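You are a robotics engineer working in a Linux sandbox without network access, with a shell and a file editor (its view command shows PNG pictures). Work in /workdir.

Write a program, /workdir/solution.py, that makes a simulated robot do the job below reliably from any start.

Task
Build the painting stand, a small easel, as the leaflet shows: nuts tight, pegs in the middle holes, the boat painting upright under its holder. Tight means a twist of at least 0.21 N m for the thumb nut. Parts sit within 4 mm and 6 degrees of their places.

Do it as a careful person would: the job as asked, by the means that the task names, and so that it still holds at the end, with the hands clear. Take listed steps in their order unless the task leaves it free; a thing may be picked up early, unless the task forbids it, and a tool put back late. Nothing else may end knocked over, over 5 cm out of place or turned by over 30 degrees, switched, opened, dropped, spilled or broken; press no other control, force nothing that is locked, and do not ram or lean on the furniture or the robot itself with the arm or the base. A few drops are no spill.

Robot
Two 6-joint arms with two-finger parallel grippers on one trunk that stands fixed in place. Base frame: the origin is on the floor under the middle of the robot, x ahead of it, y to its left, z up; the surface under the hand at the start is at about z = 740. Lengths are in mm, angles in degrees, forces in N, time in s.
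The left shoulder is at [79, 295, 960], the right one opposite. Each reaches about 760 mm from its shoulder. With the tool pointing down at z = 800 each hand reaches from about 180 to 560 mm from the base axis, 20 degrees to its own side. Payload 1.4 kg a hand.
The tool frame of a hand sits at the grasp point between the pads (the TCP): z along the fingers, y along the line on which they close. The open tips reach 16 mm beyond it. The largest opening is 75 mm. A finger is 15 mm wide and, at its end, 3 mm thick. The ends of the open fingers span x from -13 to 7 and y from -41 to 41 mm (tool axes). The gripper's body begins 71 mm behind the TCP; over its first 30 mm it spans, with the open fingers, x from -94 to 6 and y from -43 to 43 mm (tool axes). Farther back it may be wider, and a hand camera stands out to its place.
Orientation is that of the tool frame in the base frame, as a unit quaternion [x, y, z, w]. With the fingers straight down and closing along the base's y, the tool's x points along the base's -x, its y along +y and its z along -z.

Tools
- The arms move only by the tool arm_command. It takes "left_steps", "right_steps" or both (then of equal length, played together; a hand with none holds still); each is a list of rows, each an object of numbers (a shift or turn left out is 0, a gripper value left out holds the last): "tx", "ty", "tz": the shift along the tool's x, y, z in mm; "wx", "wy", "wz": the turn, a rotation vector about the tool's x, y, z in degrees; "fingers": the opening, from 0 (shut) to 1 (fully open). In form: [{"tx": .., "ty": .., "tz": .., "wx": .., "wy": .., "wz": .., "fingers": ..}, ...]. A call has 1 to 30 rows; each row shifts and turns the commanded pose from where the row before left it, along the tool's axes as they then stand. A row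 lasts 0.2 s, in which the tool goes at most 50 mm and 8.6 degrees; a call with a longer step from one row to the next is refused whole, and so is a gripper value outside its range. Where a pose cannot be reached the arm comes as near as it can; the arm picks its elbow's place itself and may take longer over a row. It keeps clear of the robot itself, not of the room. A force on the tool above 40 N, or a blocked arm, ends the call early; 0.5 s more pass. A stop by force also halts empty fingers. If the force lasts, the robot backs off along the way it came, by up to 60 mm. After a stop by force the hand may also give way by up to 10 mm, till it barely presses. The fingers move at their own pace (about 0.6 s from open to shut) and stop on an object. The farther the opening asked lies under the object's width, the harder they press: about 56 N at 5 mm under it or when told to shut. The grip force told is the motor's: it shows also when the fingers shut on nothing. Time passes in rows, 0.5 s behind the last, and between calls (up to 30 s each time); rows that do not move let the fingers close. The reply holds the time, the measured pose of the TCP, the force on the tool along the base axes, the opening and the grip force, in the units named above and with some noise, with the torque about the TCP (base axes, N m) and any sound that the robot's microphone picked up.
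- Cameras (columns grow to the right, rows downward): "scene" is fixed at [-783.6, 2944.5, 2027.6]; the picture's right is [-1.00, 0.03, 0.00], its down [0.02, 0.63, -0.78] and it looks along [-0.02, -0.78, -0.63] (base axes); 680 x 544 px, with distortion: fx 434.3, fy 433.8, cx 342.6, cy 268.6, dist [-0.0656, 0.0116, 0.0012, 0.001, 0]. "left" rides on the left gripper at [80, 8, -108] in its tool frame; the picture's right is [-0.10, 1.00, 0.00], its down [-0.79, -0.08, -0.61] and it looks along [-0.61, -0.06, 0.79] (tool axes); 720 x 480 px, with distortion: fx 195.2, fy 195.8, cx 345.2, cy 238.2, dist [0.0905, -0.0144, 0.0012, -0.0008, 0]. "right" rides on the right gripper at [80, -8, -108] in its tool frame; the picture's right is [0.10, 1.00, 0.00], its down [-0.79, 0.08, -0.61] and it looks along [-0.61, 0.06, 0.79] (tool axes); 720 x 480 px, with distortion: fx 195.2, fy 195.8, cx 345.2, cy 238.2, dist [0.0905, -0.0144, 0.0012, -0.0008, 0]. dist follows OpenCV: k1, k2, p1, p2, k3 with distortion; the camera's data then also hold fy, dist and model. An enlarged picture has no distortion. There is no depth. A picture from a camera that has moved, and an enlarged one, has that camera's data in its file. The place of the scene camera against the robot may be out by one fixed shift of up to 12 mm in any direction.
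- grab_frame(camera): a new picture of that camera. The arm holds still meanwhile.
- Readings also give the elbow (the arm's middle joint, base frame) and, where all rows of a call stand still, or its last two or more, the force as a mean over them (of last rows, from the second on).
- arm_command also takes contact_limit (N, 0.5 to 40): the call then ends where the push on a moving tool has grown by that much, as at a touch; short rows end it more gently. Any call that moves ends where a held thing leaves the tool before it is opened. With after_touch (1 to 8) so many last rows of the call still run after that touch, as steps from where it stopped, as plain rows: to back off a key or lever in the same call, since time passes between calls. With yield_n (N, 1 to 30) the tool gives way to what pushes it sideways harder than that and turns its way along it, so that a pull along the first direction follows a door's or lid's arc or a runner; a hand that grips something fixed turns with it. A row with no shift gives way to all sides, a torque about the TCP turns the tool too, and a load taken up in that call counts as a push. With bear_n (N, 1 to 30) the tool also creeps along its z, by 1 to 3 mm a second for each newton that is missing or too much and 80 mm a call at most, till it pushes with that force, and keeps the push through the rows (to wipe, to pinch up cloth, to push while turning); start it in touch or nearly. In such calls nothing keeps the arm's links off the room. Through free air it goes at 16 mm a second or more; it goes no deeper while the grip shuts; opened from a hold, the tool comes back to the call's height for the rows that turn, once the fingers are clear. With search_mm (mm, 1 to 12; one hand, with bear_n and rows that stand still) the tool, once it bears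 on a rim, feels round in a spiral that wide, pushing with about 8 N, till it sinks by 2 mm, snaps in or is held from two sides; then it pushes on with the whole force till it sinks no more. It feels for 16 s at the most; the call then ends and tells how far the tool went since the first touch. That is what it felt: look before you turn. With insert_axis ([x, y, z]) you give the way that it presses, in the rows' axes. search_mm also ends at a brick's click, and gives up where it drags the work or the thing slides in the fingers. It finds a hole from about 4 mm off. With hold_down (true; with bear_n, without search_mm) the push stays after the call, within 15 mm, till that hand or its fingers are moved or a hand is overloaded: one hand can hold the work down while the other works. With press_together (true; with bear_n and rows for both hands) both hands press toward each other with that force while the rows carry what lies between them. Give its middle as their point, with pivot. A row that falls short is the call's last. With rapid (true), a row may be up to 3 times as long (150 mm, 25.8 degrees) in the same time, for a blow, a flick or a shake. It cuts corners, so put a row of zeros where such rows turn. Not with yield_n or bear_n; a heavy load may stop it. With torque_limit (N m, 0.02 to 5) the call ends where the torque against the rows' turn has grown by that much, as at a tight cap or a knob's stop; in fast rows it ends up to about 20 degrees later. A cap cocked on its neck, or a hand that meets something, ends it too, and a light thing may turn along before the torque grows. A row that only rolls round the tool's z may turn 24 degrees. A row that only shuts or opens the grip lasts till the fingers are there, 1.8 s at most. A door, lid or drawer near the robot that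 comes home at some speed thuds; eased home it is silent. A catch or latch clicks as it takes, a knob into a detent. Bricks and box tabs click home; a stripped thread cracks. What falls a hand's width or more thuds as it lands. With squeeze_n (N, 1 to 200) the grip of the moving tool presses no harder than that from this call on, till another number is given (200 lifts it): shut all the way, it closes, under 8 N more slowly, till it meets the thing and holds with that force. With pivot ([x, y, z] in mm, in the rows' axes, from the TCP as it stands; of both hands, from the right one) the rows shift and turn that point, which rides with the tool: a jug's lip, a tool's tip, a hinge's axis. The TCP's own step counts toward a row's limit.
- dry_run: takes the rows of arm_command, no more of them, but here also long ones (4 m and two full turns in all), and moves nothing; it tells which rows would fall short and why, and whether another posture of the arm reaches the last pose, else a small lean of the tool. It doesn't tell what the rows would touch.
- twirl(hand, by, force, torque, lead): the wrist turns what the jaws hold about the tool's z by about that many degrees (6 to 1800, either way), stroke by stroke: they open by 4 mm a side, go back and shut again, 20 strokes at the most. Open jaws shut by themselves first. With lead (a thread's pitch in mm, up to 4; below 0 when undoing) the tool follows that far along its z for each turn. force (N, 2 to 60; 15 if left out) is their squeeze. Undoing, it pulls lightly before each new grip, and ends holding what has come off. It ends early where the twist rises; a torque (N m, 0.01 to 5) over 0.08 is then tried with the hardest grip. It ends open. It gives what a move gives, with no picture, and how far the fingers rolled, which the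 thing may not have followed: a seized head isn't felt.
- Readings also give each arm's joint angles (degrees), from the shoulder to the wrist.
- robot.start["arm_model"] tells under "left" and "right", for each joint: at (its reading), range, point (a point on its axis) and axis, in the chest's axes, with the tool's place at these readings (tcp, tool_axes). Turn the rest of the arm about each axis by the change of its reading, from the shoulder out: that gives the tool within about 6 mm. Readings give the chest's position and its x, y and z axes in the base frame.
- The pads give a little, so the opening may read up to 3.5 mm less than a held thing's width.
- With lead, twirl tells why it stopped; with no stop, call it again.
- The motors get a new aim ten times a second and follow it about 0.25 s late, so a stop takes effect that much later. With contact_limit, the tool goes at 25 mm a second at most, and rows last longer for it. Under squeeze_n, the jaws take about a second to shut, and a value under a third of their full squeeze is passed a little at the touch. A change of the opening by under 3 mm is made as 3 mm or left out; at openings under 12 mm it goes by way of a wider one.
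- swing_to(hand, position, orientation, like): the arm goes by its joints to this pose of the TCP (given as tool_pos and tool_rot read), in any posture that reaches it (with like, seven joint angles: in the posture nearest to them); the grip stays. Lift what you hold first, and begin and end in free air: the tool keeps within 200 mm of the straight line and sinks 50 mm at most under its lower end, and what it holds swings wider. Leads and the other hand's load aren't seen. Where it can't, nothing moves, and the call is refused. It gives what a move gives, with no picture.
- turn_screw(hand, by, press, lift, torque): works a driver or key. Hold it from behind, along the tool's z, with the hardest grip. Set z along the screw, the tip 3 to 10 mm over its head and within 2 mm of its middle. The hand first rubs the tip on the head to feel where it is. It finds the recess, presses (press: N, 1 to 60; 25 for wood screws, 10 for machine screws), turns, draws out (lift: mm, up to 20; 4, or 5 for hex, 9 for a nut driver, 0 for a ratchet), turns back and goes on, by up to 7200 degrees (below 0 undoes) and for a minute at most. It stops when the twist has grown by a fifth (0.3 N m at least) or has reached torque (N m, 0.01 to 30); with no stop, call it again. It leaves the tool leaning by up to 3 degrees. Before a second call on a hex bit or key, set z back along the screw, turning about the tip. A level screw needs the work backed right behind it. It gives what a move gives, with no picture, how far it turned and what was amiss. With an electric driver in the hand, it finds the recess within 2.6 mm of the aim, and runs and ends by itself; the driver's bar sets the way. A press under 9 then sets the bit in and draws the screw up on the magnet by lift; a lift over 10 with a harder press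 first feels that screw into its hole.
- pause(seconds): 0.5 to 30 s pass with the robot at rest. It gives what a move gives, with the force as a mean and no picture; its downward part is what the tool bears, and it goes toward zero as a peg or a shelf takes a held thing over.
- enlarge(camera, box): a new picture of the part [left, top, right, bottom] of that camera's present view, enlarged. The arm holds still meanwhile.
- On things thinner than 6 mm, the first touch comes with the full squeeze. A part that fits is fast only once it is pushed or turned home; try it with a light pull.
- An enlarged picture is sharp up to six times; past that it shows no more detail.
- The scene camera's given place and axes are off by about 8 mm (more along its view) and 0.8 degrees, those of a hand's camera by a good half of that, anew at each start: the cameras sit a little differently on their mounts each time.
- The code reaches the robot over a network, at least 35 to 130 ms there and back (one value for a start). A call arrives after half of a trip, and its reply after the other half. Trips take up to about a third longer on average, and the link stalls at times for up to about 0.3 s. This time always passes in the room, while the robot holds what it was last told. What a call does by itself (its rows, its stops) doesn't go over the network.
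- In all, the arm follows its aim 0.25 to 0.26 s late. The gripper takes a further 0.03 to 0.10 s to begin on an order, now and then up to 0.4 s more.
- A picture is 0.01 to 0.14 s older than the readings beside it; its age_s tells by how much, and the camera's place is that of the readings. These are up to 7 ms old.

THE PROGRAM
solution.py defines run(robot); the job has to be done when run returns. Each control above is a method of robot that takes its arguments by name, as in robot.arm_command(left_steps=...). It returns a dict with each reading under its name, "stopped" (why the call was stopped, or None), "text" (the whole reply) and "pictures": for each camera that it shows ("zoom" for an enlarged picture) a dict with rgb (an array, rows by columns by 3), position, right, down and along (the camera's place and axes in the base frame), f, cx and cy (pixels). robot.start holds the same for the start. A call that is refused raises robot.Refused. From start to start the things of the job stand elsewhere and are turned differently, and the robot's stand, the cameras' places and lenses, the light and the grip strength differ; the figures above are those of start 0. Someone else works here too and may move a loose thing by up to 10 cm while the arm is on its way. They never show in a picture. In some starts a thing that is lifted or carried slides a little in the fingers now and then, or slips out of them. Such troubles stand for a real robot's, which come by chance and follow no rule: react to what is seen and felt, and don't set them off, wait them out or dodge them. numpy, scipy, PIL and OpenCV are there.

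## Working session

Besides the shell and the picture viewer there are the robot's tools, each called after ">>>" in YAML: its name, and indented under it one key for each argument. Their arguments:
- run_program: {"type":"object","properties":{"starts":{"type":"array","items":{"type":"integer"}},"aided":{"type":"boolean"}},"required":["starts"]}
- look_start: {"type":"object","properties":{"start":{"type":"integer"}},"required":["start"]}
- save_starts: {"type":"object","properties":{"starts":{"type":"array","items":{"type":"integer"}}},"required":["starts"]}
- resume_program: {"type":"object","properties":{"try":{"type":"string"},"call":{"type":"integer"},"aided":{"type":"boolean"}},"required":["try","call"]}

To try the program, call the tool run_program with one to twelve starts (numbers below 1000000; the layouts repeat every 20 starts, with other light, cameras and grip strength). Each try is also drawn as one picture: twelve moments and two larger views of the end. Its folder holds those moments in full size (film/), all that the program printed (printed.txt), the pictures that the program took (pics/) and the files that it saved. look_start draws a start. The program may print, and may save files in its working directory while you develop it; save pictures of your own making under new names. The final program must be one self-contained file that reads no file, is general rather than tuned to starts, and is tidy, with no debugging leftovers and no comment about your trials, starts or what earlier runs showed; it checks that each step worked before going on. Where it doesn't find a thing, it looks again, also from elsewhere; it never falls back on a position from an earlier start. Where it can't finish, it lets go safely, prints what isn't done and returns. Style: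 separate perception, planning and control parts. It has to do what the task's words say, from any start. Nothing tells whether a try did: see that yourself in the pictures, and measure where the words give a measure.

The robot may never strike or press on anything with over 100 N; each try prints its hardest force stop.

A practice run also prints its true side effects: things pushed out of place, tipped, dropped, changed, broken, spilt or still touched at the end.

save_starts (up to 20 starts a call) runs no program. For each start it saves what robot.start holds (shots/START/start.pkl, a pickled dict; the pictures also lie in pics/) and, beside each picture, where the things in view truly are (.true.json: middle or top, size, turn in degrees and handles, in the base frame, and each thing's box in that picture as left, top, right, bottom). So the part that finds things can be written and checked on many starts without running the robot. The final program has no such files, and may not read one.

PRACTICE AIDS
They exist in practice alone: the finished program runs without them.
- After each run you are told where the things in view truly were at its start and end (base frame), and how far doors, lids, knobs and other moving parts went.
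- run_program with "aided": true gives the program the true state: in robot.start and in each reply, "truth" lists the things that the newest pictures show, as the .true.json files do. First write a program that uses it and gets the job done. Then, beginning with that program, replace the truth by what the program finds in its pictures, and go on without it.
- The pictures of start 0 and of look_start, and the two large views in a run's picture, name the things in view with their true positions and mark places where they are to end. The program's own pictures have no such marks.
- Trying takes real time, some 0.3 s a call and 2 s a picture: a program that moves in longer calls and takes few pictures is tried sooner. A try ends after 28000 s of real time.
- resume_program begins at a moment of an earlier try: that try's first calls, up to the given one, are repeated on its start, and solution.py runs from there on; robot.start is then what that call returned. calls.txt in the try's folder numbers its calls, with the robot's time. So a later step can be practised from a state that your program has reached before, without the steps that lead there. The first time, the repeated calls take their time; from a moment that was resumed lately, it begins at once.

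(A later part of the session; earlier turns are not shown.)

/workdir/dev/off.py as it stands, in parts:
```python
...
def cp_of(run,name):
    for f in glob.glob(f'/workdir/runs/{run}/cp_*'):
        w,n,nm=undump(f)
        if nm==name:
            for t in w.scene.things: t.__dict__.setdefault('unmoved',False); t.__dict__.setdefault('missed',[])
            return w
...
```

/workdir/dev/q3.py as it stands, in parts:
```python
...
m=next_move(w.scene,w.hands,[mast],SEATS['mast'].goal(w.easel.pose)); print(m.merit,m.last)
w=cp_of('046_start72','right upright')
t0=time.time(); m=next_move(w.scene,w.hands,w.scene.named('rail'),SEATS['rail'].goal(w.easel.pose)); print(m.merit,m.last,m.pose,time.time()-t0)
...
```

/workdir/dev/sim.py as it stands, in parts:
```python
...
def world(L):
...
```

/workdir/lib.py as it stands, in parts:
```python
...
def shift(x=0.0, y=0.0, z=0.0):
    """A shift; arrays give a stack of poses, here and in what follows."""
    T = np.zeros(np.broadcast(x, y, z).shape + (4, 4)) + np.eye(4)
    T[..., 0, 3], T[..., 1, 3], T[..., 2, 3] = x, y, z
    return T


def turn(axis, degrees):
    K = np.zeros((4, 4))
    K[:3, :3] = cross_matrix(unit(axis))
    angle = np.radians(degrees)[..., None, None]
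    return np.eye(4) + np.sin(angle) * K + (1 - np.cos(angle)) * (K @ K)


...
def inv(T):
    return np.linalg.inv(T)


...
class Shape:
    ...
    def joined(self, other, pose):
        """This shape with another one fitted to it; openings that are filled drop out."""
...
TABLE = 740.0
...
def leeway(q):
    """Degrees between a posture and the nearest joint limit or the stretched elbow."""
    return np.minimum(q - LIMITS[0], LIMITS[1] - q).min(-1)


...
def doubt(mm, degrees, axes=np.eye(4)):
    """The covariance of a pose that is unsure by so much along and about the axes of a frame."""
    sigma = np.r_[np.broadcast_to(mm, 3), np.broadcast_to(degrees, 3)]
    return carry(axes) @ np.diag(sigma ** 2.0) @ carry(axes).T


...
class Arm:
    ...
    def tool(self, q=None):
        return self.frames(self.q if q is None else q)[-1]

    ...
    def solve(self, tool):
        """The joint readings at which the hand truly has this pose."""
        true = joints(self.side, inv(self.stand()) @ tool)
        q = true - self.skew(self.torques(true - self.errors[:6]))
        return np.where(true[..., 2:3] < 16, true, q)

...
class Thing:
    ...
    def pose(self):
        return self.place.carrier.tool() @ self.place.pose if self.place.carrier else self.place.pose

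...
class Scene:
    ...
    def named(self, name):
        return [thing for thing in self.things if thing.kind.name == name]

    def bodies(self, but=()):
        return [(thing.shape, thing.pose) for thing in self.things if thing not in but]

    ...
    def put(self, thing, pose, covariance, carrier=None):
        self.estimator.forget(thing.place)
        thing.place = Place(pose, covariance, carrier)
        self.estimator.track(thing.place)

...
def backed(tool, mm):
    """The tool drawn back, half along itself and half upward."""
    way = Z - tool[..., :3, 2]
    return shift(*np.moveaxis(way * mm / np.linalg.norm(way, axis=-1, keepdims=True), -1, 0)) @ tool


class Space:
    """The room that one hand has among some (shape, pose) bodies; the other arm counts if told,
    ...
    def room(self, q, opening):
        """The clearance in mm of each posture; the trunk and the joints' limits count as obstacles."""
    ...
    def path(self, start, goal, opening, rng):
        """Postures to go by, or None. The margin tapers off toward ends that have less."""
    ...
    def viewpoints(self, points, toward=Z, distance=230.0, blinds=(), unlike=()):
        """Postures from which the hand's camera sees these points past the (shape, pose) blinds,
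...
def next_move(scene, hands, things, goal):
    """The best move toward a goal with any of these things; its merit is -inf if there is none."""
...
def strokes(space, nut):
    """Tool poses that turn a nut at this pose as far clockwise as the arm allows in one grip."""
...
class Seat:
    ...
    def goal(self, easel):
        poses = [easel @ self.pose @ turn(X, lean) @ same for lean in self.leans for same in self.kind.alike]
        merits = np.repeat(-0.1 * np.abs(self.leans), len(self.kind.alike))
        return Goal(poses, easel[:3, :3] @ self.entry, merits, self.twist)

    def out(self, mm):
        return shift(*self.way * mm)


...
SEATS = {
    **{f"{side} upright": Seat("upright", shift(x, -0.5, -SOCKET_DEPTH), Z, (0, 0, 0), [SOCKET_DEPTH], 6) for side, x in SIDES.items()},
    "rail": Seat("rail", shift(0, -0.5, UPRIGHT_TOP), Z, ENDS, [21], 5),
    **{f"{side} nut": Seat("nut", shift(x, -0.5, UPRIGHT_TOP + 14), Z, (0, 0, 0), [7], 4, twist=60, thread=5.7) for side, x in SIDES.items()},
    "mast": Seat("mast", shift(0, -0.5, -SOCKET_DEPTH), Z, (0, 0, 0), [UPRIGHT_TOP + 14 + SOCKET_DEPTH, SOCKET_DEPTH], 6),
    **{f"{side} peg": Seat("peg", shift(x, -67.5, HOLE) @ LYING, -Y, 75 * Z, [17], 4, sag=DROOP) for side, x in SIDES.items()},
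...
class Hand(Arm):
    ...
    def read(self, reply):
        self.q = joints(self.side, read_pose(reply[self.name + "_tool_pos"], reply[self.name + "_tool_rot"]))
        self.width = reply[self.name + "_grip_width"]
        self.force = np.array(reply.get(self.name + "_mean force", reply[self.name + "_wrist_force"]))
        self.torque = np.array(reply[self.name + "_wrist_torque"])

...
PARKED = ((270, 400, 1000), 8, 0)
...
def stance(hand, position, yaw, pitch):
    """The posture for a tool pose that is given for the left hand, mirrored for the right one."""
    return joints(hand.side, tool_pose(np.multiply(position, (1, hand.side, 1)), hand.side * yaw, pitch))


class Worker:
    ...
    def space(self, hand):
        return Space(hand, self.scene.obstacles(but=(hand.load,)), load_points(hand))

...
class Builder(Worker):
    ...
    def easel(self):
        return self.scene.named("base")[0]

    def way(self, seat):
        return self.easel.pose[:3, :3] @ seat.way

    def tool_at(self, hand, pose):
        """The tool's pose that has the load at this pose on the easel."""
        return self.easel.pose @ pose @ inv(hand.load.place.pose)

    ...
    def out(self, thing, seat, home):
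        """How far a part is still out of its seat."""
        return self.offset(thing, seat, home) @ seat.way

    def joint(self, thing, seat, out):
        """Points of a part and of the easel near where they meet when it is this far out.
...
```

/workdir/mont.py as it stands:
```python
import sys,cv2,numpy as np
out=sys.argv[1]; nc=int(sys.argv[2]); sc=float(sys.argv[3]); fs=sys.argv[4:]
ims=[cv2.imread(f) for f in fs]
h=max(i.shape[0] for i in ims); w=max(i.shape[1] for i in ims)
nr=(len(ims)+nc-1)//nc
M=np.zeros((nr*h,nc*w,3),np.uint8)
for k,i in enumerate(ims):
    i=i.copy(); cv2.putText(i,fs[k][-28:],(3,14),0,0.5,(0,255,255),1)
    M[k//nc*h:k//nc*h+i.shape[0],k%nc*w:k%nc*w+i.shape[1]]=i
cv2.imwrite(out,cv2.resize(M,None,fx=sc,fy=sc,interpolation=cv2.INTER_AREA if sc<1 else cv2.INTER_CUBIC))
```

```bash
cd /workdir/runs; grep -v '^    \[' 047_start94/log.txt | cut -c1-190 | sed -n '2,75p'
```

```text
CP survey call=30 t=57
[30] take base left m=13.0 last=True at [ 365. -149.  791.] z=[ 3. -1. -9.] w=40.4 skew=0
  s1 l base 0.73/644 [ 2.5 -0.8  5.3 -0.3  0.1 -0.3] x5 
  colours 0.51
  s2 l base* 0.64/620 [ 1.1  0.4  0.6 -0.2 -0.   0. ] x1 
  width 39.9
  s3 l base* 0.66/628 [-0.1 -0.1  0.1 -0.1  0.  -0. ] x0 
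  s4 l base 0.72/661 [-0.3  1.5 -1.  -0.1  0.4  0.1] x1 
  colours 0.27
Trouble: the base is not where it was
[52] search base[ 326. -105.  775.]
  s5 r base 0.67/686 [ 1.2 -3.2  2.4 -0.   0.6  2.2] x9 
  s6 r base 0.69/700 [-1.4  0.3  1.7  0.3  0.5  0. ] x3 
CP base call=57 t=119
CP gather call=58 t=121
[58] take upright right m=9.2 last=False at [278. 130. 761.] z=[  0.   0. -10.] w=24.0 skew=0
  s7 r upright 0.58/190 [-1.7  1.7 -1.6  0.1 -0.1 -0. ] x1 
  colours 0.61
  s8 r upright* 0.55/137 [-0.3  0.5 -0.8  0.4  0.2  0.8] x0 
  width 23.1
  s9 r upright* 0.52/137 [-0.1  0.1 -0.  -0.   0.   0.8] x0 
  s10 r upright 0.62/238 [-2.   2.1  0.2  0.2  0.2  0.1] x2 
  colours 0.71
[76] take upright right m=7.8 last=True at [ 540. -190.  760.] z=[ 0.  5. -9.] w=24.0 skew=0
  s11 r upright 0.66/174 [ 0.3  0.2 -0.8 -0.4  0.2  0.1] x1 
  s12 r upright* 0.70/103 [ 0.1  1.2 -0.4 -0.6 -0.2  0.4] x0 
  width 23.1
  s13 r upright* 0.37/105 [ 0.   2.  -0.4  0.7  0.2  0. ] upright* 0.37/107 [-0.2  3.8 -0.8 -1.4  0.1  0.1] x-1 NO
  s14 r base 0.72/197 [ 1.1 -0.3  1.2 -0.3 -0.1 -0.1] upright* 0.45/113 [-0.3  1.9 -0.6 -0.4 -0.   0.1] x1 
  s15 l base 0.60/440 [ 3.5 -1.   1.8  0.6 -0.2 -0.4] upright* 0.55/191 [ 3.6 -2.1  0.9  0.9  0.2 -1.4] x6 
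  s16 l base 0.43/455 [-0.3  1.6 -1.8  0.3  0.5  0.3] upright* 0.62/120 [-0.6  0.1 -1.   0.4  0.  -0.4] x6 
    wiggle 2.5 [ 1.5 -6.7 16.7] -0.8
  s17 r upright* 0.42/76 [-0.3  2.  -0.3 -0.2  0.2  0. ] x1 
  s18 r base 0.69/207 [ 1.1 -2.  -0.7 -0.2 -0.1  1. ] upright* 0.45/75 [-0.3 -0.   0.1 -0.7 -0.3  0. ] x3 
  pushed 0.5 
  s19 r base 0.68/214 [-0.7 -0.4 -0.3 -0.   0.   0.1] upright 0.54/91 [-0.1  0.3  0.4 -0.7 -0.   0.1] x0 
result upright [ 0.6 -0.5  0.8] [-0.5 -0.  -0.1]
CP left upright call=122 t=225
[122] take upright left m=7.8 last=False at [325. 170. 761.] z=[  0.   0. -10.] w=24.0 skew=0
  s20 l upright 0.78/180 [-1.   0.6 -1.6 -0.4  0.1 -0.1] x1 
  colours 0.75
  s21 l upright* 0.73/134 [ 0.2 -0.7  0.1  0.6 -0.2 -0.4] x0 
  width 23.1
  s22 l upright* 0.73/134 [ 0.1 -0.  -0.1 -0.2 -0.  -0.6] x0 
  s23 l upright 0.85/188 [-0.8 -0.3  0.2 -0.2 -0.1 -0.1] x0 
  colours 0.74
[142] take upright left m=6.5 last=True at [460. 381. 762.] z=[ -0.  -0. -10.] w=24.0 skew=0
  s24 l upright 0.85/237 [ 1.2  0.1  0.6 -0.3  0.1  0.1] x1 
  s25 l upright* 0.72/137 [-0.4  0.   0.3 -0.2  0.6 -0.3] x1 
  width 23.1
  s26 l upright* 0.54/138 [ 0.1  0.5 -0.1  0.1 -0.   0.3] x0 
  s27 l base 0.00/0 [-0.  0. -0. -0. -0. -0.] upright* 0.55/124 [ 0.1  0.4 -0.1  0.1 -0.   0.2] x0 NO
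Trouble: the upright and its place cannot be seen together
[156] put_away
  s28 l upright* 0.78/137 [-0.  -0.7  0.1 -0.1 -0.1 -0.1] x0 
  s29 l upright 0.86/171 [ 0.1 -0.3 -1.4 -0.3 -0.1 -0. ] x0 
  s30 r base 0.68/561 [ 1.7  0.3  0.1 -0.1 -0.1  0.2] x0 
[170] take upright left m=6.5 last=True at [450. 412. 761.] z=[ -0.  -0. -10.] w=24.0 skew=0
  s31 l upright 0.87/173 [ 0.9  0.   0.4 -0.2  0.1 -0.1] x0 
  s32 l upright* 0.77/134 [-0.2  0.2 -0.   0.3  0.2 -0.4] x0 
  width 23.1
  s33 l upright* 0.53/134 [ 0.1  0.5 -0.1  0.1  0.1  0.2] x0 
  s34 l base 0.00/0 [ 0. -0.  0.  0.  0. -0.] upright* 0.54/123 [ 0.1  0.5 -0.   0.1  0.   0.1] x0 NO
Trouble: the upright and its place cannot be seen together
[189] put_away
  s35 l upright* 0.71/136 [-0.1 -0.7  0.1 -0.2 -0.  -0.2] x0 
  s36 l upright 0.85/171 [ 0.7 -0.7 -0.1 -0.3 -0.1  0.1] x0 
  s37 r base 0.68/556 [ 0.2 -0.2 -0.1  0.  -0.  -0. ] x0 
[203] take upright left m=6.7 last=True at [460. 379. 762.] z=[ -0.   0. -10.] w=24.0 skew=0
  s38 l upright 0.84/173 [ 1.   0.4  0.8 -0.3  0.2  0.1] x1 
  s39 l upright* 0.71/136 [-0.5 -1.3  1.1 -0.1  0.6 -0.3] x1 
  width 23.4
  s40 l upright* 0.53/136 [ 0.1  0.5 -0.1  0.1  0.   0.4] x0 
  s41 l base 0.00/0 [ 0.  0. -0. -0. -0. -0.] upright* 0.53/123 [ 0.1  0.4 -0.1  0.1  0.   0.2] x0 NO
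```

```bash
cd /workdir; cat src/60_plan.py src/70_hand.py
```

```text
# =============================================================================
# Planning: free postures, paths and viewpoints
# =============================================================================

NO_LOAD = np.zeros((0, 3))
MARGIN = 20.0


def load_points(hand):
    return apply(hand.load.place.pose, hand.load.shape.points) if hand.load else NO_LOAD


def raised(tool, mm):
    return shift(z=mm) @ tool


def backed(tool, mm):
    """The tool drawn back, half along itself and half upward."""
    way = Z - tool[..., :3, 2]
    return shift(*np.moveaxis(way * mm / np.linalg.norm(way, axis=-1, keepdims=True), -1, 0)) @ tool


class Space:
    """The room that one hand has among some (shape, pose) bodies; the other arm counts if told,
    both where it is and where it is bound for."""

    def __init__(self, hand, bodies, load=NO_LOAD, other=True):
        self.hand, self.load = hand, load
        self.bodies = [(shape, inv(pose)) for shape, pose in bodies]
        centres, radii = balls(hand.other.frames(np.array([hand.other.q, *hand.other.bound])), hand.other.width)
        self.other = (np.vstack(centres), np.tile(radii, len(centres))) if other else None

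    def room(self, q, opening):
        """The clearance in mm of each posture; the trunk and the joints' limits count as obstacles."""
        q = np.reshape(q, (-1, 6))
        room = 5 * (leeway(q) - 1)
        for part in np.array_split(np.flatnonzero(room > -30), len(q) // 300 + 1):
            if len(part):
                room[part] = np.minimum(room[part], self.gaps(q[part], np.broadcast_to(opening, len(q))[part]))
        return room

    def gaps(self, q, opening):
        centres, radii = balls(self.hand.frames(q), opening, self.load)
        wide = radii + np.where(radii > 20, 3, 0)
        gaps = centres[..., 2] - TABLE
        for shape, back in self.bodies:
            gaps = np.minimum(gaps, shape.distance(apply(back, centres), wide + MARGIN + 15))
        gaps = [gaps - wide]
        read = balls(links(self.hand.side, q), opening, self.load)[0][:, ARM_BALLS:]
        gaps.append(4 * (TRUNK.distance(read, radii[ARM_BALLS:] + 10) - radii[ARM_BALLS:]))
        if len(self.load):
            gaps.append(apart(centres[:, -len(self.load):], 0, centres[:, :ARM_BALLS], radii[:ARM_BALLS]))
        if self.other:
            gaps.append(apart(centres, np.where(radii > 0, radii + 20, 0), *self.other))
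        return np.hstack(gaps).min(1)

    def allows(self, tools, opening):
        """The least clearance along each list of true tool poses."""
        q = self.hand.solve(tools)
        room = (5 * (leeway(q) - 1)).min(0)
        for postures in q:
            alive = room > 0
            room[alive] = np.minimum(room[alive], self.room(postures[alive], np.broadcast_to(opening, len(room))[alive]))
        return room

    def path(self, start, goal, opening, rng):
        """Postures to go by, or None. The margin tapers off toward ends that have less."""
        ends = self.hand.tool(np.array([start, goal]))
        least = self.room([start, goal], opening) - 1.5

        def free(q, margin):
            away = np.linalg.norm(self.hand.tool(q)[:, None, :3] - ends[:, :3], axis=2) @ (50, 0, 50, 1)
            return self.room(q, opening) >= np.minimum(margin, (least + 0.006 * margin * away).min(1))

        for margin in (MARGIN, MARGIN / 2):
            route = connect(start, goal, functools.partial(free, margin=margin), rng)
            if route is not None:
                return route
        return None

    def viewpoints(self, points, toward=Z, distance=230.0, blinds=(), unlike=()):
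        """Postures from which the hand's camera sees these points past the (shape, pose) blinds,
        best first: from about this way and distance, and from other ways than those in unlike."""
        hand, middle = self.hand, points.mean(0)
        yaw, pitch, roll, far, dip = (a.ravel() for a in np.meshgrid(
            np.arange(-90, 91, 12), np.arange(-12, 85, 12), (-80, -40, 0, 40, 80), distance * np.array([0.85, 1.1, 1.45, 1.9]), (8, 20)))
        turned = tool_pose((0, 0, 0), yaw, pitch, roll)
        rays = (turned @ turn(Y, -dip))[:, :3, 2]
        eyes = middle - rays * far[:, None]
        q = hand.solve(shift(*(eyes - apply(turned, hand.mount()[:3, 3])).T) @ turned)
        merit = -rays @ unit(toward) - np.abs(np.log(far / distance)) - np.abs(q - hand.q) @ REACHES / 6000 - np.abs(roll) / 800
        for way in unlike:
            merit -= 5 * np.clip(-rays @ way - 0.72, 0, 1)
        order = np.flatnonzero(leeway(q) > 5)
        order = order[np.argsort(-merit[order])]
        clear = (k for part in np.array_split(order, len(order) // 400 + 1) for k in part[self.room(q[part], hand.width) > MARGIN])
        order = np.array(list(itertools.islice(clear, 100)), int)
        for k in order:
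            sights = points - eyes[k]
            free = (1 - trace(blinds, eyes[k], sights)[0]) * np.linalg.norm(sights, axis=1) < 4
            if self.other:
                lines = eyes[k] + sights[:, None] * np.linspace(0.2, 0.9, 8)[:, None]
                free &= apart(lines, 0, self.other[0][:BODY_BALLS], self.other[1][:BODY_BALLS]).min(1) > -5
            merit[k] += 2.5 * free.mean()
        return q[order[np.argsort(-merit[order])]]


def passable(a, b, free):
    count = int(np.abs(b - a) @ REACHES / 12) + 3
    way = np.linspace(a, b, count)[1:-1]
    return free(way[count // 16::count // 8 + 1]).all() and free(way).all()


def connect(start, goal, free, rng, rounds=120):
    """Grow branches of free postures from both ends till two of them meet; then cut the corners."""
    trees, fresh = ([[start]], [[goal]]), [[start]]
    for k in range(rounds):
        here, there = trees[k % 2], trees[1 - k % 2]
        tips = np.array([branch[-1] for branch in there])
        lengths = np.abs(np.array([branch[-1] for branch in fresh or here])[:, None] - tips) @ REACHES
        for i in np.argsort(lengths.min(1))[:3]:
            route = (fresh or here)[i] + there[lengths[i].argmin()][::-1]
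            if passable((fresh or here)[i][-1], tips[lengths[i].argmin()], free):
                return shortened(route[::-1] if k % 2 else route, free)
        aims = start + rng.uniform(-0.1, 1.1, (24, 1)) * (goal - start)
        aims += (rng.normal(size=(24, 6)) * (22, 22, 22, 25, 20, 25) - (0, 14, 0, 0, 0, 0)) * rng.uniform(0.3, 2, (24, 1))
        stems = np.linalg.norm((aims[:, None] - tips) * REACHES, axis=2).argmin(1)
        ways = aims - tips[stems]
        ways *= 12 / (np.abs(ways) @ REACHES)[:, None]
        shoots = tips[stems, None] + ways[:, None] * np.arange(1, 17)[:, None]
        grown = np.cumprod(free(shoots.reshape(-1, 6)).reshape(len(aims), -1), axis=1).sum(1)
        fresh = [there[stem] + [shoot[n * 3 // 4]] for stem, shoot, n in zip(stems, shoots, grown) if n > 1]
        there.extend(fresh)
    return None


def shortened(route, free):
    """The postures of a route after its first, without those that can be left out."""
    if len(route) == 1:
        return []
    k = next((k for k in range(len(route) - 1, 1, -1) if passable(route[0], route[k], free)), 1)
    return [route[k], *shortened(route[k:], free)]


def apart(centres, radii, others, their_radii):
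    """How far each ball stays from the nearest of the others."""
    squares = ((centres ** 2).sum(-1)[..., None] + (others ** 2).sum(-1)[..., None, :]
               - 2 * centres @ np.swapaxes(others, -1, -2))
    return (np.sqrt(np.maximum(squares, 0)) - their_radii).min(-1) - radii


# =============================================================================
# Control: moving one hand
# =============================================================================

FIELD = np.array([(110.0, 0.0), (590.0, 400.0)])  # the part of a hand camera's picture that is of use


class Trouble(Exception):
    """A step cannot be finished as things stand."""


class Slipped(Trouble):
    """The load has left the fingers."""


def read_pose(position, quaternion):
    pose = shift(*position)
    pose[:3, :3] = Rotation.from_quat(quaternion).as_matrix()
    return pose


def camera_pose(picture):
    return frame(picture["right"], picture["along"], picture["position"])


def eased(count):
    share = np.arange(1, count + 1) / count
    return share * share * (3 - 2 * share)


class Hand(Arm):
    """An arm that can be moved. q is the posture that it reads, aim the one that it was told."""

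    LAG = 0.6                                     # degrees that friction leaves between the two
    STIFFNESS = np.repeat((1.4, 0.175), 3)        # N m for a degree between the two

    def __init__(self, robot, name, at_rest):
        picture = robot.grab_frame(camera=name)["pictures"][name]
        tool = read_pose(at_rest[name + "_tool_pos"], at_rest[name + "_tool_rot"])
        super().__init__(SIDE[name], inv(tool) @ camera_pose(picture))
        self.robot, self.name, self.lens = robot, name, View(picture, None)
        self.other, self.load, self.bound = None, None, ()
        self.read(at_rest)
        self.aim, self.opening, self.span, self.slipped = self.q, self.width, 0.0, False

    def read(self, reply):
        self.q = joints(self.side, read_pose(reply[self.name + "_tool_pos"], reply[self.name + "_tool_rot"]))
        self.width = reply[self.name + "_grip_width"]
        self.force = np.array(reply.get(self.name + "_mean force", reply[self.name + "_wrist_force"]))
        self.torque = np.array(reply[self.name + "_wrist_torque"])

    @property
    def holds(self):
        return self.load is not None and not self.slipped and self.width > self.span - 3

    @property
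    def lag(self):
        """The part of the aim's lead that only overcomes friction."""
        return np.clip(self.aim - self.q, -self.LAG, self.LAG)

    def lean(self, force, point):
        """The lead at which the soft joints exert just this force, through this point."""
        screws = self.slopes(self.q)[:, :6].T
        speeds = screws[:, :3] + np.cross(np.radians(screws[:, 3:]), point)
        return np.degrees(speeds @ force) / 1000 / self.STIFFNESS

    def rows(self, postures):
        poses = links(self.side, np.array([self.aim, *postures]))[-1]
        return [dict(zip(("tx", "ty", "tz", "wx", "wy", "wz"), to_step(step).tolist()))
                for step in inv(poses[:-1]) @ poses[1:]]

    def paced(self, postures):
        """These postures, with more of them in between where one row would step too far."""
        corners = np.array([self.aim, *postures])
        poses = links(self.side, corners)[-1]
        counts = [int(max(mm / 48, degrees / 8.4)) + 1 for mm, degrees in map(gap, poses[:-1], poses[1:])]
        return np.vstack([np.linspace(a, b, count + 1)[1:] for a, b, count in zip(corners, corners[1:], counts)])

    def command(self, rows, **options):
        reply = self.robot.arm_command(**{self.name + "_steps": rows}, **options)
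        self.read(reply)
        self.other.read(reply)
        return reply

    def play(self, postures, opening=None, **options):
        """Aim at these postures, one a row. Returns why that was stopped, or None."""
        postures = self.paced(postures)
        for first in range(0, len(postures), 30):
            part = postures[first:first + 30]
            rows = self.rows(part)
            if opening is not None:
                self.opening, rows[0]["fingers"] = opening, float(np.clip(opening / WIDEST, 0, 1))
            stopped = self.command(rows, **options)["stopped"]
            self.aim = self.q if stopped else part[-1]
            if stopped and self.load and "left the tool" in stopped:
                self.slipped = True
                raise Slipped(f"the {self.load.kind.name} has slipped out of the fingers")
            if stopped:
                return stopped
        return None

    def sweep(self, start, end):
        """The postures, one a row, of a smooth move by the joints."""
        poses = links(self.side, np.linspace(start, end, 9))[-1]
        rows = 8 * max(max(mm / 44, degrees / 7.8) for mm, degrees in map(gap, poses[:-1], poses[1:]))
        return start + np.outer(eased(math.ceil(1.5 * max(rows, np.abs(end - start).max() / 11)) + 1), end - start)

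    def travel(self, path, opening=None):
        """Go through free air by these postures."""
        corners = [self.aim, *path]
        stopped = self.play(np.vstack([self.sweep(a, b) for a, b in zip(corners, corners[1:])]), opening)
        self.aim = self.q + self.lag
        return stopped

    def line(self, tool, stride=12.0, rest=0, roughly=False):
        """Go straight to a true pose, by at most stride mm a row, and rest there for some rows;
        roughly is only as near to it as the joints allow."""
        start = self.tool()
        mm, degrees = gap(start, tool)
        count = math.ceil(1.5 * max(mm / stride, degrees / 6)) + (mm > 4)
        way = self.solve(np.array([blend(start, tool, share) for share in [*eased(max(count, 1)), *[1] * rest]]))
        if leeway(way).min() < 0 and not roughly:
            raise Trouble(f"the {self.name} hand cannot reach there")
        return self.play(np.clip(way, *LIMITS) + self.aim - self.q)

    def withdraw(self):
        """Draw the open fingers back from what lies between them."""
        self.line(backed(self.tool(), 45), roughly=True)

    def press(self, tool, lead):
        """Aim beyond a true pose near by, by this lead of the joints."""
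        aim = self.solve(tool) + lead
        if leeway(aim) < 0:
            raise Trouble(f"the {self.name} hand cannot reach there")
        self.play([*self.sweep(self.aim, aim), aim])

    def miss(self, tool, points, way=np.zeros(3)):
        """How far these points of the tool are off from where a true pose has them, across a way."""
        off = apply(self.tool(), points) - apply(tool, points)
        return np.linalg.norm(off - np.outer(off @ way, way), axis=1).max()

    def glide(self, tool, points, way, stages, within=0.6, tries=6):
        """Come up to a true pose against a way, stopping at these distances from it, so that friction
        stays on one side of the joints; then nudge the hand till these points of it are in line."""
        for out in stages:
            self.line(shift(*way * out) @ tool)
        for _ in range(tries):
            if self.miss(tool, points, way) < within:
                break
            self.line(blend(self.tool(), shift(*way * stages[-1]) @ tool, 0.7))

    def shove(self, tool, way, most):
        """Push with the fingertips by short steps against a way, till a little past a true pose or with the most force."""
        force, lag = 0, self.lag
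        for _ in range(20):
            before = self.tool()[:3, 3]
            out = (before - tool[:3, 3]) @ way
            if out < -3 or force > most:
                break
            self.press(shift(*way * (out - 3)) @ tool, lag + self.lean(-force * way, apply(self.tool(), PAD)))
            force += 2 * ((before - self.tool()[:3, 3]) @ way < 1.2)
        self.relax()

    def wiggle(self, way, radius):
        """Keep pushing, and go twice round a circle across a way, with a little twist about it."""
        tool, phase = self.tool(), np.linspace(0, 4 * np.pi, 21)[1:]
        size = radius * np.minimum(1, 2 * np.sin(phase / 4))
        circle = shift(size * np.cos(phase), size * np.sin(phase)) @ turn(Z, 0.4 * size * np.sin(1.5 * phase))
        self.play(self.solve(about(frame(np.roll(way, 1), way, apply(tool, PAD)), circle) @ tool) + self.aim - self.q)

    def relax(self):
        """Stop pushing on whatever is touched."""
        lead = self.aim - self.q
        self.play(self.sweep(self.aim, self.aim - lead + np.clip(lead, -0.3, 0.3)))

    def grip(self, opening, **options):
        return self.play([self.aim] * 2, opening, **options)

    def pinch(self, tool, squeeze):
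        """Go in to a true pose from just before it, and shut the fingers there."""
        self.glide(tool, [PAD], unit(Z - tool[:3, 2]), (18, 5, 0), within=1.0, tries=2)
        self.grip(0, squeeze_n=squeeze)

    def picture(self, box):
        """An enlarged picture, placed by what is known of the arm's errors."""
        picture = self.robot.enlarge(camera=self.name, box=[float(edge) for edge in box])["pictures"]["zoom"]
        self.q = joints(self.side, camera_pose(picture) @ inv(self.seat))
        return Shot(picture, self, (self, self.other))

    def picture_of(self, points, border=15.0):
        """An enlarged picture of what lies this near to these points."""
        self.lens.pose = self.tool() @ self.mount()
        pixels = self.lens.project(np.vstack([points + border * way for way in (X, Y, Z, -X, -Y, -Z)]))
        pixels = np.clip(pixels, *FIELD)
        size = np.maximum(np.ptp(pixels, axis=0), (150, 110))
        middle = np.clip((pixels.min(0) + pixels.max(0)) / 2, FIELD[0] + size / 2, FIELD[1] - size / 2)
        return self.picture(np.r_[middle - size / 2, middle + size / 2])
```

```bash
cd /workdir/dev; export OMP_NUM_THREADS=1; cat > q9.py <<'E'
exec(open('off.py').read())
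w=cp_of('047_start94','left upright'); sc=w.scene; seat=SEATS['right upright']; L,R=w.hands
for h in w.hands: h.q=stance(h,*PARKED)
t=sc.named('upright')[0]
for k in range(2):
    m=next_move(sc,w.hands,[t],seat.goal(w.easel.pose)); print(m.hand.name,m.merit,m.last,(m.pose@m.tool)[:3,[2,3]].T); t.place.pose=m.pose
h=m.hand; home=inv(w.easel.pose)@m.pose
sc.put(t,inv(m.tool),doubt(0,0),h); h.load=t; h.width=23
h.q=h.solve(w.tool_at(h,shift(*seat.entry)@home)); print(h.q,leeway(h.q))
tools = [w.tool_at(h, seat.out(out) @ home) for out in (*np.arange(0, seat.depths[0], 60), seat.depths[0] + 12)]
h.bound = h.solve(np.array([*tools, backed(tools[0], 45)]))
o=h.other; pts=w.joint(t,seat,45); sp=w.space(o); print('room at park',sp.room(o.q,o.width),o.width)
V=sp.viewpoints(pts,toward=w.easel.pose[:3,:3]@(0,-1,.9),distance=200,unlike=[w.way(seat)],blinds=sc.bodies()); print(len(V))
for q in V[:8]: print(o.tool(q)[:3,[2,3]].T.ravel(),sp.room(q,o.width),sp.path(o.q,q,o.width,w.rng) is not None)
E
python3 q9.py; cd ../runs; awk '/CP right press/{f=1} f' 047_start92/log.txt | grep -v '^    \[' | cut -c1-170 | head -30
```

```text
left 7.817094196199452 False [[  0.   -0.   -1. ]
 [397.5 380.  761.5]]
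left 6.5288119771497195 True [[   1.     0.    -0.1]
 [ 319.3 -206.8  934.7]]
[ 77.5  48.6  61.7  15.2 166.9  35.2] 11.101571545526411
room at park [-28.] 34.3
0
CP right press call=909 t=1574
  s123 r painting 0.84/192 [2.3 0.2 1.8 0.4 0.3 0. ] x3 
[913] take painting right m=13.8 last=False at [ 487. -370.  895.] z=[ 1.  3. -9.] w=16.0 skew=0
  s124 r painting 0.80/137 [ 1.3  1.7  0.3 -0.3  0.3 -0.2] x2 
  s125 r painting* 0.75/128 [-1.1  0.5  0.3  0.1  0.3 -0.4] x0 
  width 15.6
  s126 r painting* 0.77/129 [-0.  -0.3 -0.1  0.  -0.1  0.1] x0 
  s127 r painting 0.66/135 [ 1.1 -0.4 -0.7 -0.1  0.2  0.1] x1 
  s128 l painting 0.79/213 [-2.2 -0.5  0.1  0.5  0.2  0.4] x3 
[936] take painting left m=12.5 last=True at [284. 274. 888.] z=[ 0. -6. -8.] w=16.0 skew=0
  s129 l painting 0.15/200 [ 3.2 -8.3  1.  -0.8 -0.3 -0.6] painting 0.22/129 [ 5.1  7.7 -0.1 -4.1  2.   1.1] x-1 NO
Trouble: the painting is not where it was
  s130 r base 0.51/953 [-0.9 -1.8  0.6  0.   0.2  0.5] x1 
[944] search painting[284. 221. 830.]
Trouble: the painting is not to be found
  s131 r base 0.51/939 [ 0.  -0.1 -0.1 -0.   0.1 -0. ] x0 
[990] search painting[284. 221. 830.]
Trouble: the painting is not to be found
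  s132 r base 0.50/944 [ 0.1  0.3  0.1 -0.   0.  -0. ] x0 
[1036] search painting[284. 221. 830.]
Trouble: the painting is not to be found
  s133 r base 0.51/953 [-0.1 -0.1  0.2  0.   0.   0. ] x0 
[1082] search painting[284. 221. 830.]
Trouble: the painting is not to be found
  s134 r base 0.52/1142 [-0.4 -0.6 -0.2 -0.1  0.1  0.2] x0 
[1128] search painting[284. 221. 830.]
Trouble: the painting is not to be found
  s135 r base 0.51/946 [ 0.3  0.4  0.1  0.  -0.1 -0.2] x0 
[1174] search painting[284. 221. 830.]
Trouble: the painting is not to be found
```

View /workdir/runs/047_start92/film.png

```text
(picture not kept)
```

```bash
cd /workdir/dev; export OMP_NUM_THREADS=1; cat > q8.py <<'E'
from sim import *
sc,H=world(0); e=sc.named('base')[0]
for n in ('left upright','right upright','rail'): e.shape=e.shape.joined(SEATS[n].kind.shape,SEATS[n].pose)
for x in (325,360,395):
  for yaw in (-104,-90,-76):
    o=''
    for y in (-120,-60,0,60,120):
        e.place.pose=shift(x,y,TABLE)@turn(Z,yaw); o+='   '
        for s in ('left nut','right nut'):
            o+=' '+'/'.join(f"{len(strokes(Space(h,[(e.shape,e.pose)]),e.pose@SEATS[s].pose@shift(z=1))):2d}" for h in H)
    print(x,yaw,o)
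E
python3 q8.py; cd ../runs; awk '/CP right peg/{f=1} f' 047_start85/log.txt | grep -v '^    \[' | cut -c1-170 | head -90
```

```text
325 -104     16/19  0/21    17/16  8/21    18/15 15/20    20/ 6 17/19    20/ 0 19/20
325 -90     17/19  0/21    20/18  7/19    20/15 15/20    19/ 7 18/20    21/ 0 19/17
325 -76     20/19  0/20    19/17  6/20    20/15 15/18    21/ 8 16/17    21/ 0 19/16
360 -104     15/17  0/20    17/16  0/21    17/12 13/21    19/ 0 16/20    19/ 0 17/19
360 -90     17/18  0/20    19/16  0/19    19/11 11/19    19/ 0 16/19    20/ 0 18/17
360 -76     19/17  0/19    20/16  0/19    21/13 12/17    21/ 0 16/17    20/ 0 17/15
395 -104     12/16  0/20    15/14  0/19    17/ 5  9/18    17/ 0 15/18    19/ 0 16/16
395 -90     15/17  0/18    17/14  0/19    17/ 6  6/17    19/ 0 14/17    18/ 0 17/15
395 -76     16/16  0/19    18/15  0/17    18/ 9  5/17    19/ 0 14/15    20/ 0 16/12
CP right peg call=935 t=1614
[935] take ledge left m=4.5 last=True at [481. 413. 777.] z=[ -0.  -0. -10.] w=5.0 skew=0
  s120 l ledge 0.56/286 [-1.6 -1.7 -1.  -0.3  0.2  0.4] x1 
  [944] stopped: stopped in row 7 (left hand): the held thing left the tool; the commanded pose is now the measured one
Trouble: the ledge has slipped out of the fingers
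  s121 l base 0.57/845 [-3.6  0.7 -1.4 -0.1 -0.   0.2] x1 
[949] search ledge[498. 413. 790.]
  s122 l ledge 0.53/363 [-0.  -0.2 -0.4 -0.2  0.2  0.4] x1 
  s123 l ledge 0.62/262 [-0.2  0.6  0.6 -0.   0.  -0.3] x1 
[953] take ledge left m=4.5 last=True at [470. 414. 777.] z=[ -0.   0. -10.] w=5.0 skew=0
  s124 l ledge 0.51/273 [-0.1 -1.   0.4 -0.1  0.1 -0. ] x0 
  s125 l ledge* 0.50/151 [ 0.2  0.4 -0.  -0.1 -0.8  0. ] x0 
  width 4.4
  [964] stopped: stopped in row 11 (left hand): the held thing left the tool; the commanded pose is now the measured one
Trouble: the ledge has slipped out of the fingers
  s126 l base 0.47/848 [-0.2 -0.5 -0.3  0.1 -0.  -0. ] x1 
[969] search ledge[323. 144. 895.]
  s127 r base 0.45/682 [ 0.6 -1.4 -0.4 -0.3  0.   0.2] ledge 0.11/578 [-4.1 -7.  -7.  -0.1 -0.2  1.3] ledge 0.18/615 [-13.1 -15.4  -3.1  -4.    1.8   1.3] x1 NO
  s128 r base 0.28/744 [ 2.3 -0.1 -0.4  0.4  0.  -0.3] base 0.28/744 [ 2.4 -0.1 -0.4  0.4  0.  -0.3] ledge 0.08/276 [ 1.1 -1.8  1.6 -4.6  0.8  0.7] ledge 0.15/252 [ 7.6 1
  s129 r base 0.46/803 [ 0.7 -1.2 -0.5  0.  -0.  -0.1] ledge 0.38/329 [ 2.  -2.   3.8 -0.5 -0.4 -2.6] x5 
  s130 r base 0.30/717 [ 0.3 -0.2  0.5  0.5 -0.1 -0.1] ledge 0.09/512 [-0.3 -0.5  1.5 -1.6  0.   0.3] ledge 0.16/365 [-5.  -5.1 -7.  -0.3  0.5 -1.7] x6 NO
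result ledge [ 0.7 -0.4  4. ] [-0.7 -0.2 -1.8]
Trouble: the grip on the ledge is amiss
  s131 l base 0.54/672 [-0.6  0.7  0.6  0.2  0.1  0. ] x1 
  s132 r base 0.46/659 [ 0.4 -1.6  0.9 -0.   0.   0.1] ledge 0.09/508 [ 1.5 -5.3 -2.1 -2.9 -0.9 -1.6] ledge 0.11/497 [-10.1  -6.6 -10.5   2.5   2.2   2.1] x1 NO
  s133 r base 0.44/825 [ 0.5  0.3 -0.9  0.4  0.  -0.1] ledge 0.44/316 [ 0.1 -2.9  4.1 -2.2 -0.2 -2.6] x10 
  s134 r base 0.31/761 [ 0.5  1.1  0.5  0.   0.  -0.3] ledge 0.09/457 [-1.6 -1.4 -4.1 -0.6 -0.  -0.1] ledge 0.17/501 [ -4.5 -11.   -8.7  -1.    0.1  -0.4] x3 NO
  s135 r base 0.46/799 [ 0.6  0.4 -1.1 -0.1  0.1  0.1] ledge 0.26/312 [-0.3 -2.8  1.4 -0.2  0.9  0.3] ledge 0.60/372 [-5.6 -4.  -8.6  4.3  0.4 -1.5] x9 
result ledge [-6.5 -4.2 -3.8] [ 2.5  0.1 -3.4]
Trouble: the grip on the ledge is amiss
  s136 l base 0.55/650 [-1.1  0.8  0.5 -0.   0.   0. ] x0 
  s137 r base 0.47/659 [ 0.3 -1.1  0.7 -0.4 -0.2  0.1] ledge 0.06/504 [-1.9 -1.4 -0.7  0.3  0.2  0.3] ledge 0.11/459 [  7.   13.8 -22.4   2.2   0.    2.1] x1 NO
  s138 r base 0.45/824 [ 0.6  0.2 -0.3  0.   0.2 -0.2] ledge 0.15/370 [ 1.3  2.4 -2.8 -0.7  0.1  1.5] ledge 0.16/301 [15.1  6.7 -4.4 -2.1 -0.2  0.3] x2 NO
  s139 r base 0.34/740 [ 1.1  0.4  0.  -0.2  0.1 -0.5] ledge 0.04/424 [ 1.5 -1.8 -1.4  0.2 -1.  -0.1] ledge 0.08/411 [-7.7  2.8 -2.5 -5.8 -1.   3.1] x4 NO
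  s140 r base 0.48/505 [ 1.9  1.2 -1.3  0.4 -0.1 -0.1] ledge 0.07/315 [ 1.3 -5.2  2.4 -3.   0.4 -1. ] ledge 0.12/259 [-4.5  1.1 13.8 -5.5 -2.1  0.1] x14 NO
  s141 l base 0.53/646 [-1.3  1.8 -0.3  0.1  0.3  0.3] ledge 0.21/112 [ 0.1  9.3  4.1  1.1 -0.   0. ] ledge 0.12/220 [  1.8  -7.  -10.3   0.2   0.6   1.9] x2 NO
  s142 r base 0.40/537 [ 1.  -1.   0.6 -0.1 -0.3 -0.3] ledge 0.06/488 [ 1.2  3.1 -1.  -0.9 -0.2 -0.6] ledge 0.11/435 [  3.   -4.  -21.4  -4.   -0.8  -0.5] x1 NO
  s143 r base 0.46/823 [-0.4 -0.7 -0.3  0.   0.1  0.1] ledge 0.12/308 [-0.3 -0.7 -1.6 -1.8  0.9  2.3] ledge 0.13/368 [10.6  3.1 -1.1  1.4 -0.7 -0.8] x1 NO
  s144 r base 0.52/517 [-1.7  1.2  0.2  0.1 -0.2 -0.1] ledge 0.05/474 [-1.2  2.5 -0.3  1.4 -1.3 -1.1] ledge 0.09/438 [-2.9 10.9 12.6 -8.7  3.1  2.9] x6 NO
Trouble: the ledge does not show on the easel
  s145 l base 0.56/858 [ 0.8 -0.2 -0.2  0.2  0.2 -0. ] x1 
[1086] search ledge[333. 148. 859.]
  s146 r base 0.47/689 [-1.5  0.2  0.2 -0.2  0.1  0.3] ledge 0.07/548 [ 0.5 -1.3  2.6 -3.2  0.2  0.9] ledge 0.09/591 [ 10.6  -2.9 -10.9  -1.2  -3.9  -2.1] x1 NO
  s147 r base 0.34/755 [ 2.2  0.7 -0.3  0.1 -0.2 -0.6] ledge 0.12/263 [ 0.  -1.1  1.4  0.   0.8  0.4] ledge 0.14/226 [-0.5 -1.3 17.1 -1.   1.7  0.4] x6 NO
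  s148 r base 0.46/810 [-1.2 -0.4 -0.5  0.1  0.1  0.1] ledge 0.13/319 [-2.9  2.6 -6.2  0.2  0.4 -0.7] ledge 0.14/317 [-4.8  6.4 -8.5 -2.8  0.1 -1.9] x3 NO
  s149 r base 0.33/710 [-1.  -1.9  0.1  0.3 -0.   0.3] ledge 0.13/227 [ 0.9 -1.5 -4.3  1.8  0.7 -2.3] ledge 0.12/200 [-10.   -3.1  -3.8   2.4   0.6   0.9] x7 NO
  s150 l base 0.52/648 [-1.2  1.   0.1  0.   0.2  0.3] ledge 0.11/238 [-0.2 -4.5 -0.3 -1.3  0.2  1.1] ledge 0.17/243 [ -0.2  -6.4 -15.7  -3.9  -0.1   1.1] x1 NO
  s151 r base 0.43/523 [ 1.5 -1.4  0.1  0.3  0.1 -0.2] ledge 0.07/504 [-2.8  2.2 -0.1 -0.2  3.3  2. ] ledge 0.08/510 [ 0.3  1.7 -3.1 -8.9  0.9  0.8] x1 NO
  s152 r base 0.46/808 [-0.5  0.5 -0.  -0.3 -0.1 -0.1] ledge 0.14/379 [-2.5  2.4 -7.2  0.3  0.6  0.2] ledge 0.14/318 [-0.8 10.7 -9.7 -0.4 -0.1 -2.3] x2 NO
  s153 r base 0.53/529 [ 0.3  2.8 -0.  -0.1 -0.3 -0.5] ledge 0.06/499 [-1.2  1.8  7.1 -0.2  0.7  0.2] ledge 0.08/448 [-0.4 14.7 11.1 -1.4 -0.7 -0. ] x12 NO
Trouble: the ledge does not show on the easel
  s154 l base 0.56/855 [ 0.5 -0.2  0.5  0.1 -0.  -0. ] x0 
[1153] search ledge[333. 147. 859.]
  s155 r base 0.41/552 [-0.7  0.4  0.6 -0.1 -0.2  0. ] ledge 0.09/461 [-7.3  1.3  0.6 -1.2  1.1  0.3] ledge 0.11/494 [ 11.9   9.2 -11.7  -5.   -2.6  -1.8] x0 NO
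  s156 r base 0.45/808 [ 1.4  1.9 -1.2  0.2  0.1 -0.2] ledge 0.13/318 [-2.   1.7 -4.7 -0.4  0.4  0.2] ledge 0.16/326 [10.9  7.7 -6.6 -1.8  0.9  4.1] x11 NO
  s157 r base 0.53/514 [ 0.1  1.6  0.  -0.1 -0.1 -0.4] ledge 0.05/477 [-0.3  1.8  0.8  0.4 -0.4 -0.6] ledge 0.06/499 [-9.2  4.6  2.6  4.7 -1.4 -1.4] x4 NO
  s158 r base 0.33/732 [-0.2 -1.2  0.1  0.2  0.   0.3] ledge 0.14/234 [-0.9 -0.5 -4.5 -2.4 -0.2 -0.1] ledge 0.15/197 [  7.6  -2.  -10.9  -6.    3.7   0.6] x3 NO
  s159 l base 0.52/655 [-1.3 -0.2 -0.1  0.   0.2  0.3] ledge 0.11/236 [-0.1 -5.5 -0.3 -1.1  0.2  1.1] ledge 0.15/248 [  0.   -6.9 -14.1  -3.   -1.3   1.2] x1 NO
  s160 r base 0.41/536 [ 0.4 -0.7  0.6 -0.  -0.2 -0.1] ledge 0.07/473 [-0.4  3.3 -1.6 -0.6 -0.6 -1. ] ledge 0.11/399 [ -2.1  10.7 -14.2  -3.9  -3.7  -2.1] x1 NO
  s161 r base 0.47/810 [-0.5 -0.3 -0.6  0.   0.1  0.1] ledge 0.13/370 [ 7.9  2.  -4.  -0.6  0.1  2.1] ledge 0.17/320 [10.8 12.  -7.6 -2.8  0.6  3. ] x1 NO
  s162 r base 0.54/516 [ 0.3  1.3 -0.1 -0.1 -0.2 -0.3] ledge 0.06/480 [-0.6  1.3  0.  -0.9 -0.7 -0.6] ledge 0.10/452 [10.3  8.  18.3 -4.6 -0.6 -0.8] x4 NO
Trouble: the ledge does not show on the easel
NOT DONE ledge
```

```bash
cd /workdir/runs; for s in 99 96; do awk '/CP rail/{f=1} f' 047_start$s/log.txt | grep -vE '^    \[|^  s[0-9]+ .*[0-9] $' | cut -c1-150 | head -32; echo; done; cd ..; python3 mont.py v/a.png 3 0.7 runs/047_start85/s{127,129,130,133,135,138}.jpg
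```

```text
CP rail call=221 t=378
[221] take nut right m=3.2 last=True at [ 417. -412.  759.] z=[ 4.  6. -7.] w=28.0 skew=0
  width 26.2
  s45 r base 0.31/124 [-1.4 -0.7 -0.8 -0.   0.7  0.1] base 0.30/123 [-1.9 -1.  -1.  -0.2  0.9  0.1] nut* 0.80/62 [ 0.3  0.2 -0.1  0.1 -0.1 -0. ] x0 NO
  pushed 2.6 
   gap 0.29 [ 6.8 -3.3  2.1] 1.9 -3
   gap 0.28 [ 5.8 -0.7  0.9] 2.9 3
Trouble: the nut is not between the fingers
  s51 r base 0.35/86 [ 0.4 -0.7  0.5 -0.  -0.1  0.1] base 0.34/87 [ 0.7 -0.6  0.6  0.  -0.2  0.1] nut 0.84/95 [ -9.3 -14.7  -1.6  -0.1   0.1  -0.3] x3
result nut [14.9 -1.8  0.5] [ 0.4 -0.2 -0.1]
Trouble: the nut has not stayed on its stud
result nut [12.9  0.1 -1.6] [ 0.6 -0.3 -0.4]
  s58 r base 0.31/126 [ 1.8  0.3  0.7  0.1  0.  -0.1] base 0.27/124 [-0.6  0.2 -0.5 -0.1  0.6  0.2] nut* 0.74/64 [ 0.2  0.5 -0.1  0.1 -0.1 -0. ] x0 NO
  pushed 3.9 astray
  s62 r base 0.23/109 [ 0.5  1.  -1.2  0.1  0.7 -0.3] base 0.22/109 [ 0.4  1.  -1.3  0.1  0.8 -0.3] nut* 0.72/66 [ 0.1  0.1 -0.  -0.  -0.  -0.1] x0 NO
  pushed 7.4 
   gap 0.23 [-0.9  0.9  5.7] 5.4 4
   gap 0.25 [-0.4  0.6  5.5] 6.3 -1
Trouble: the nut is out of reach
result nut [-3.3 -1.   4.7] [ 0.4 -0.4  0.1]
Trouble: the nut is out of reach
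result nut [-3.  -0.8  4.9] [ 0.3 -0.3 -0.1]
Trouble: the nut is out of reach
result nut [-3.2 -0.9  4.8] [ 0.3 -0.3 -0.1]
Trouble: the nut is out of reach
result nut [-3.  -0.8  4.8] [ 0.2 -0.4 -0.1]
Trouble: the nut is out of reach
NOT DONE left nut

CP rail call=213 t=368
[213] take nut right m=3.3 last=True at [ 267. -414.  759.] z=[ 6.  5. -7.] w=28.0 skew=0
  width 27.0
  pushed 6.6 
   gap 0.35 [-2.3  1.3  5.7] 5.9 7
   gap 0.35 [ 0.2 -0.7  6.4] 7.4 -2
Trouble: the nut has not stayed on its stud
result nut [-2.4 -0.4  6.2] [-0.1  0.4  0.2]
   gap 0.36 [-2.4  0.9  5.5] 5.4 7
   gap 0.35 [ 0.3 -0.9  6.2] 7.2 -7
Trouble: the nut is out of reach
result nut [-1.5 -0.3  6.1] [ 0.1 -0.   0.3]
Trouble: the nut is out of reach
result nut [-1.3 -0.5  6.2] [-0.1  0.   0.5]
Trouble: the nut is out of reach
result nut [-1.9 -0.4  6.1] [-0.1  0.1  0.4]
Trouble: the nut is out of reach
result nut [-1.7 -0.6  5.7] [-0.4  0.1  0.5]
Trouble: the nut is out of reach
result nut [-1.2 -0.5  6.1] [-0.4  0.2  0.4]
Trouble: the nut is out of reach
NOT DONE left nut
```

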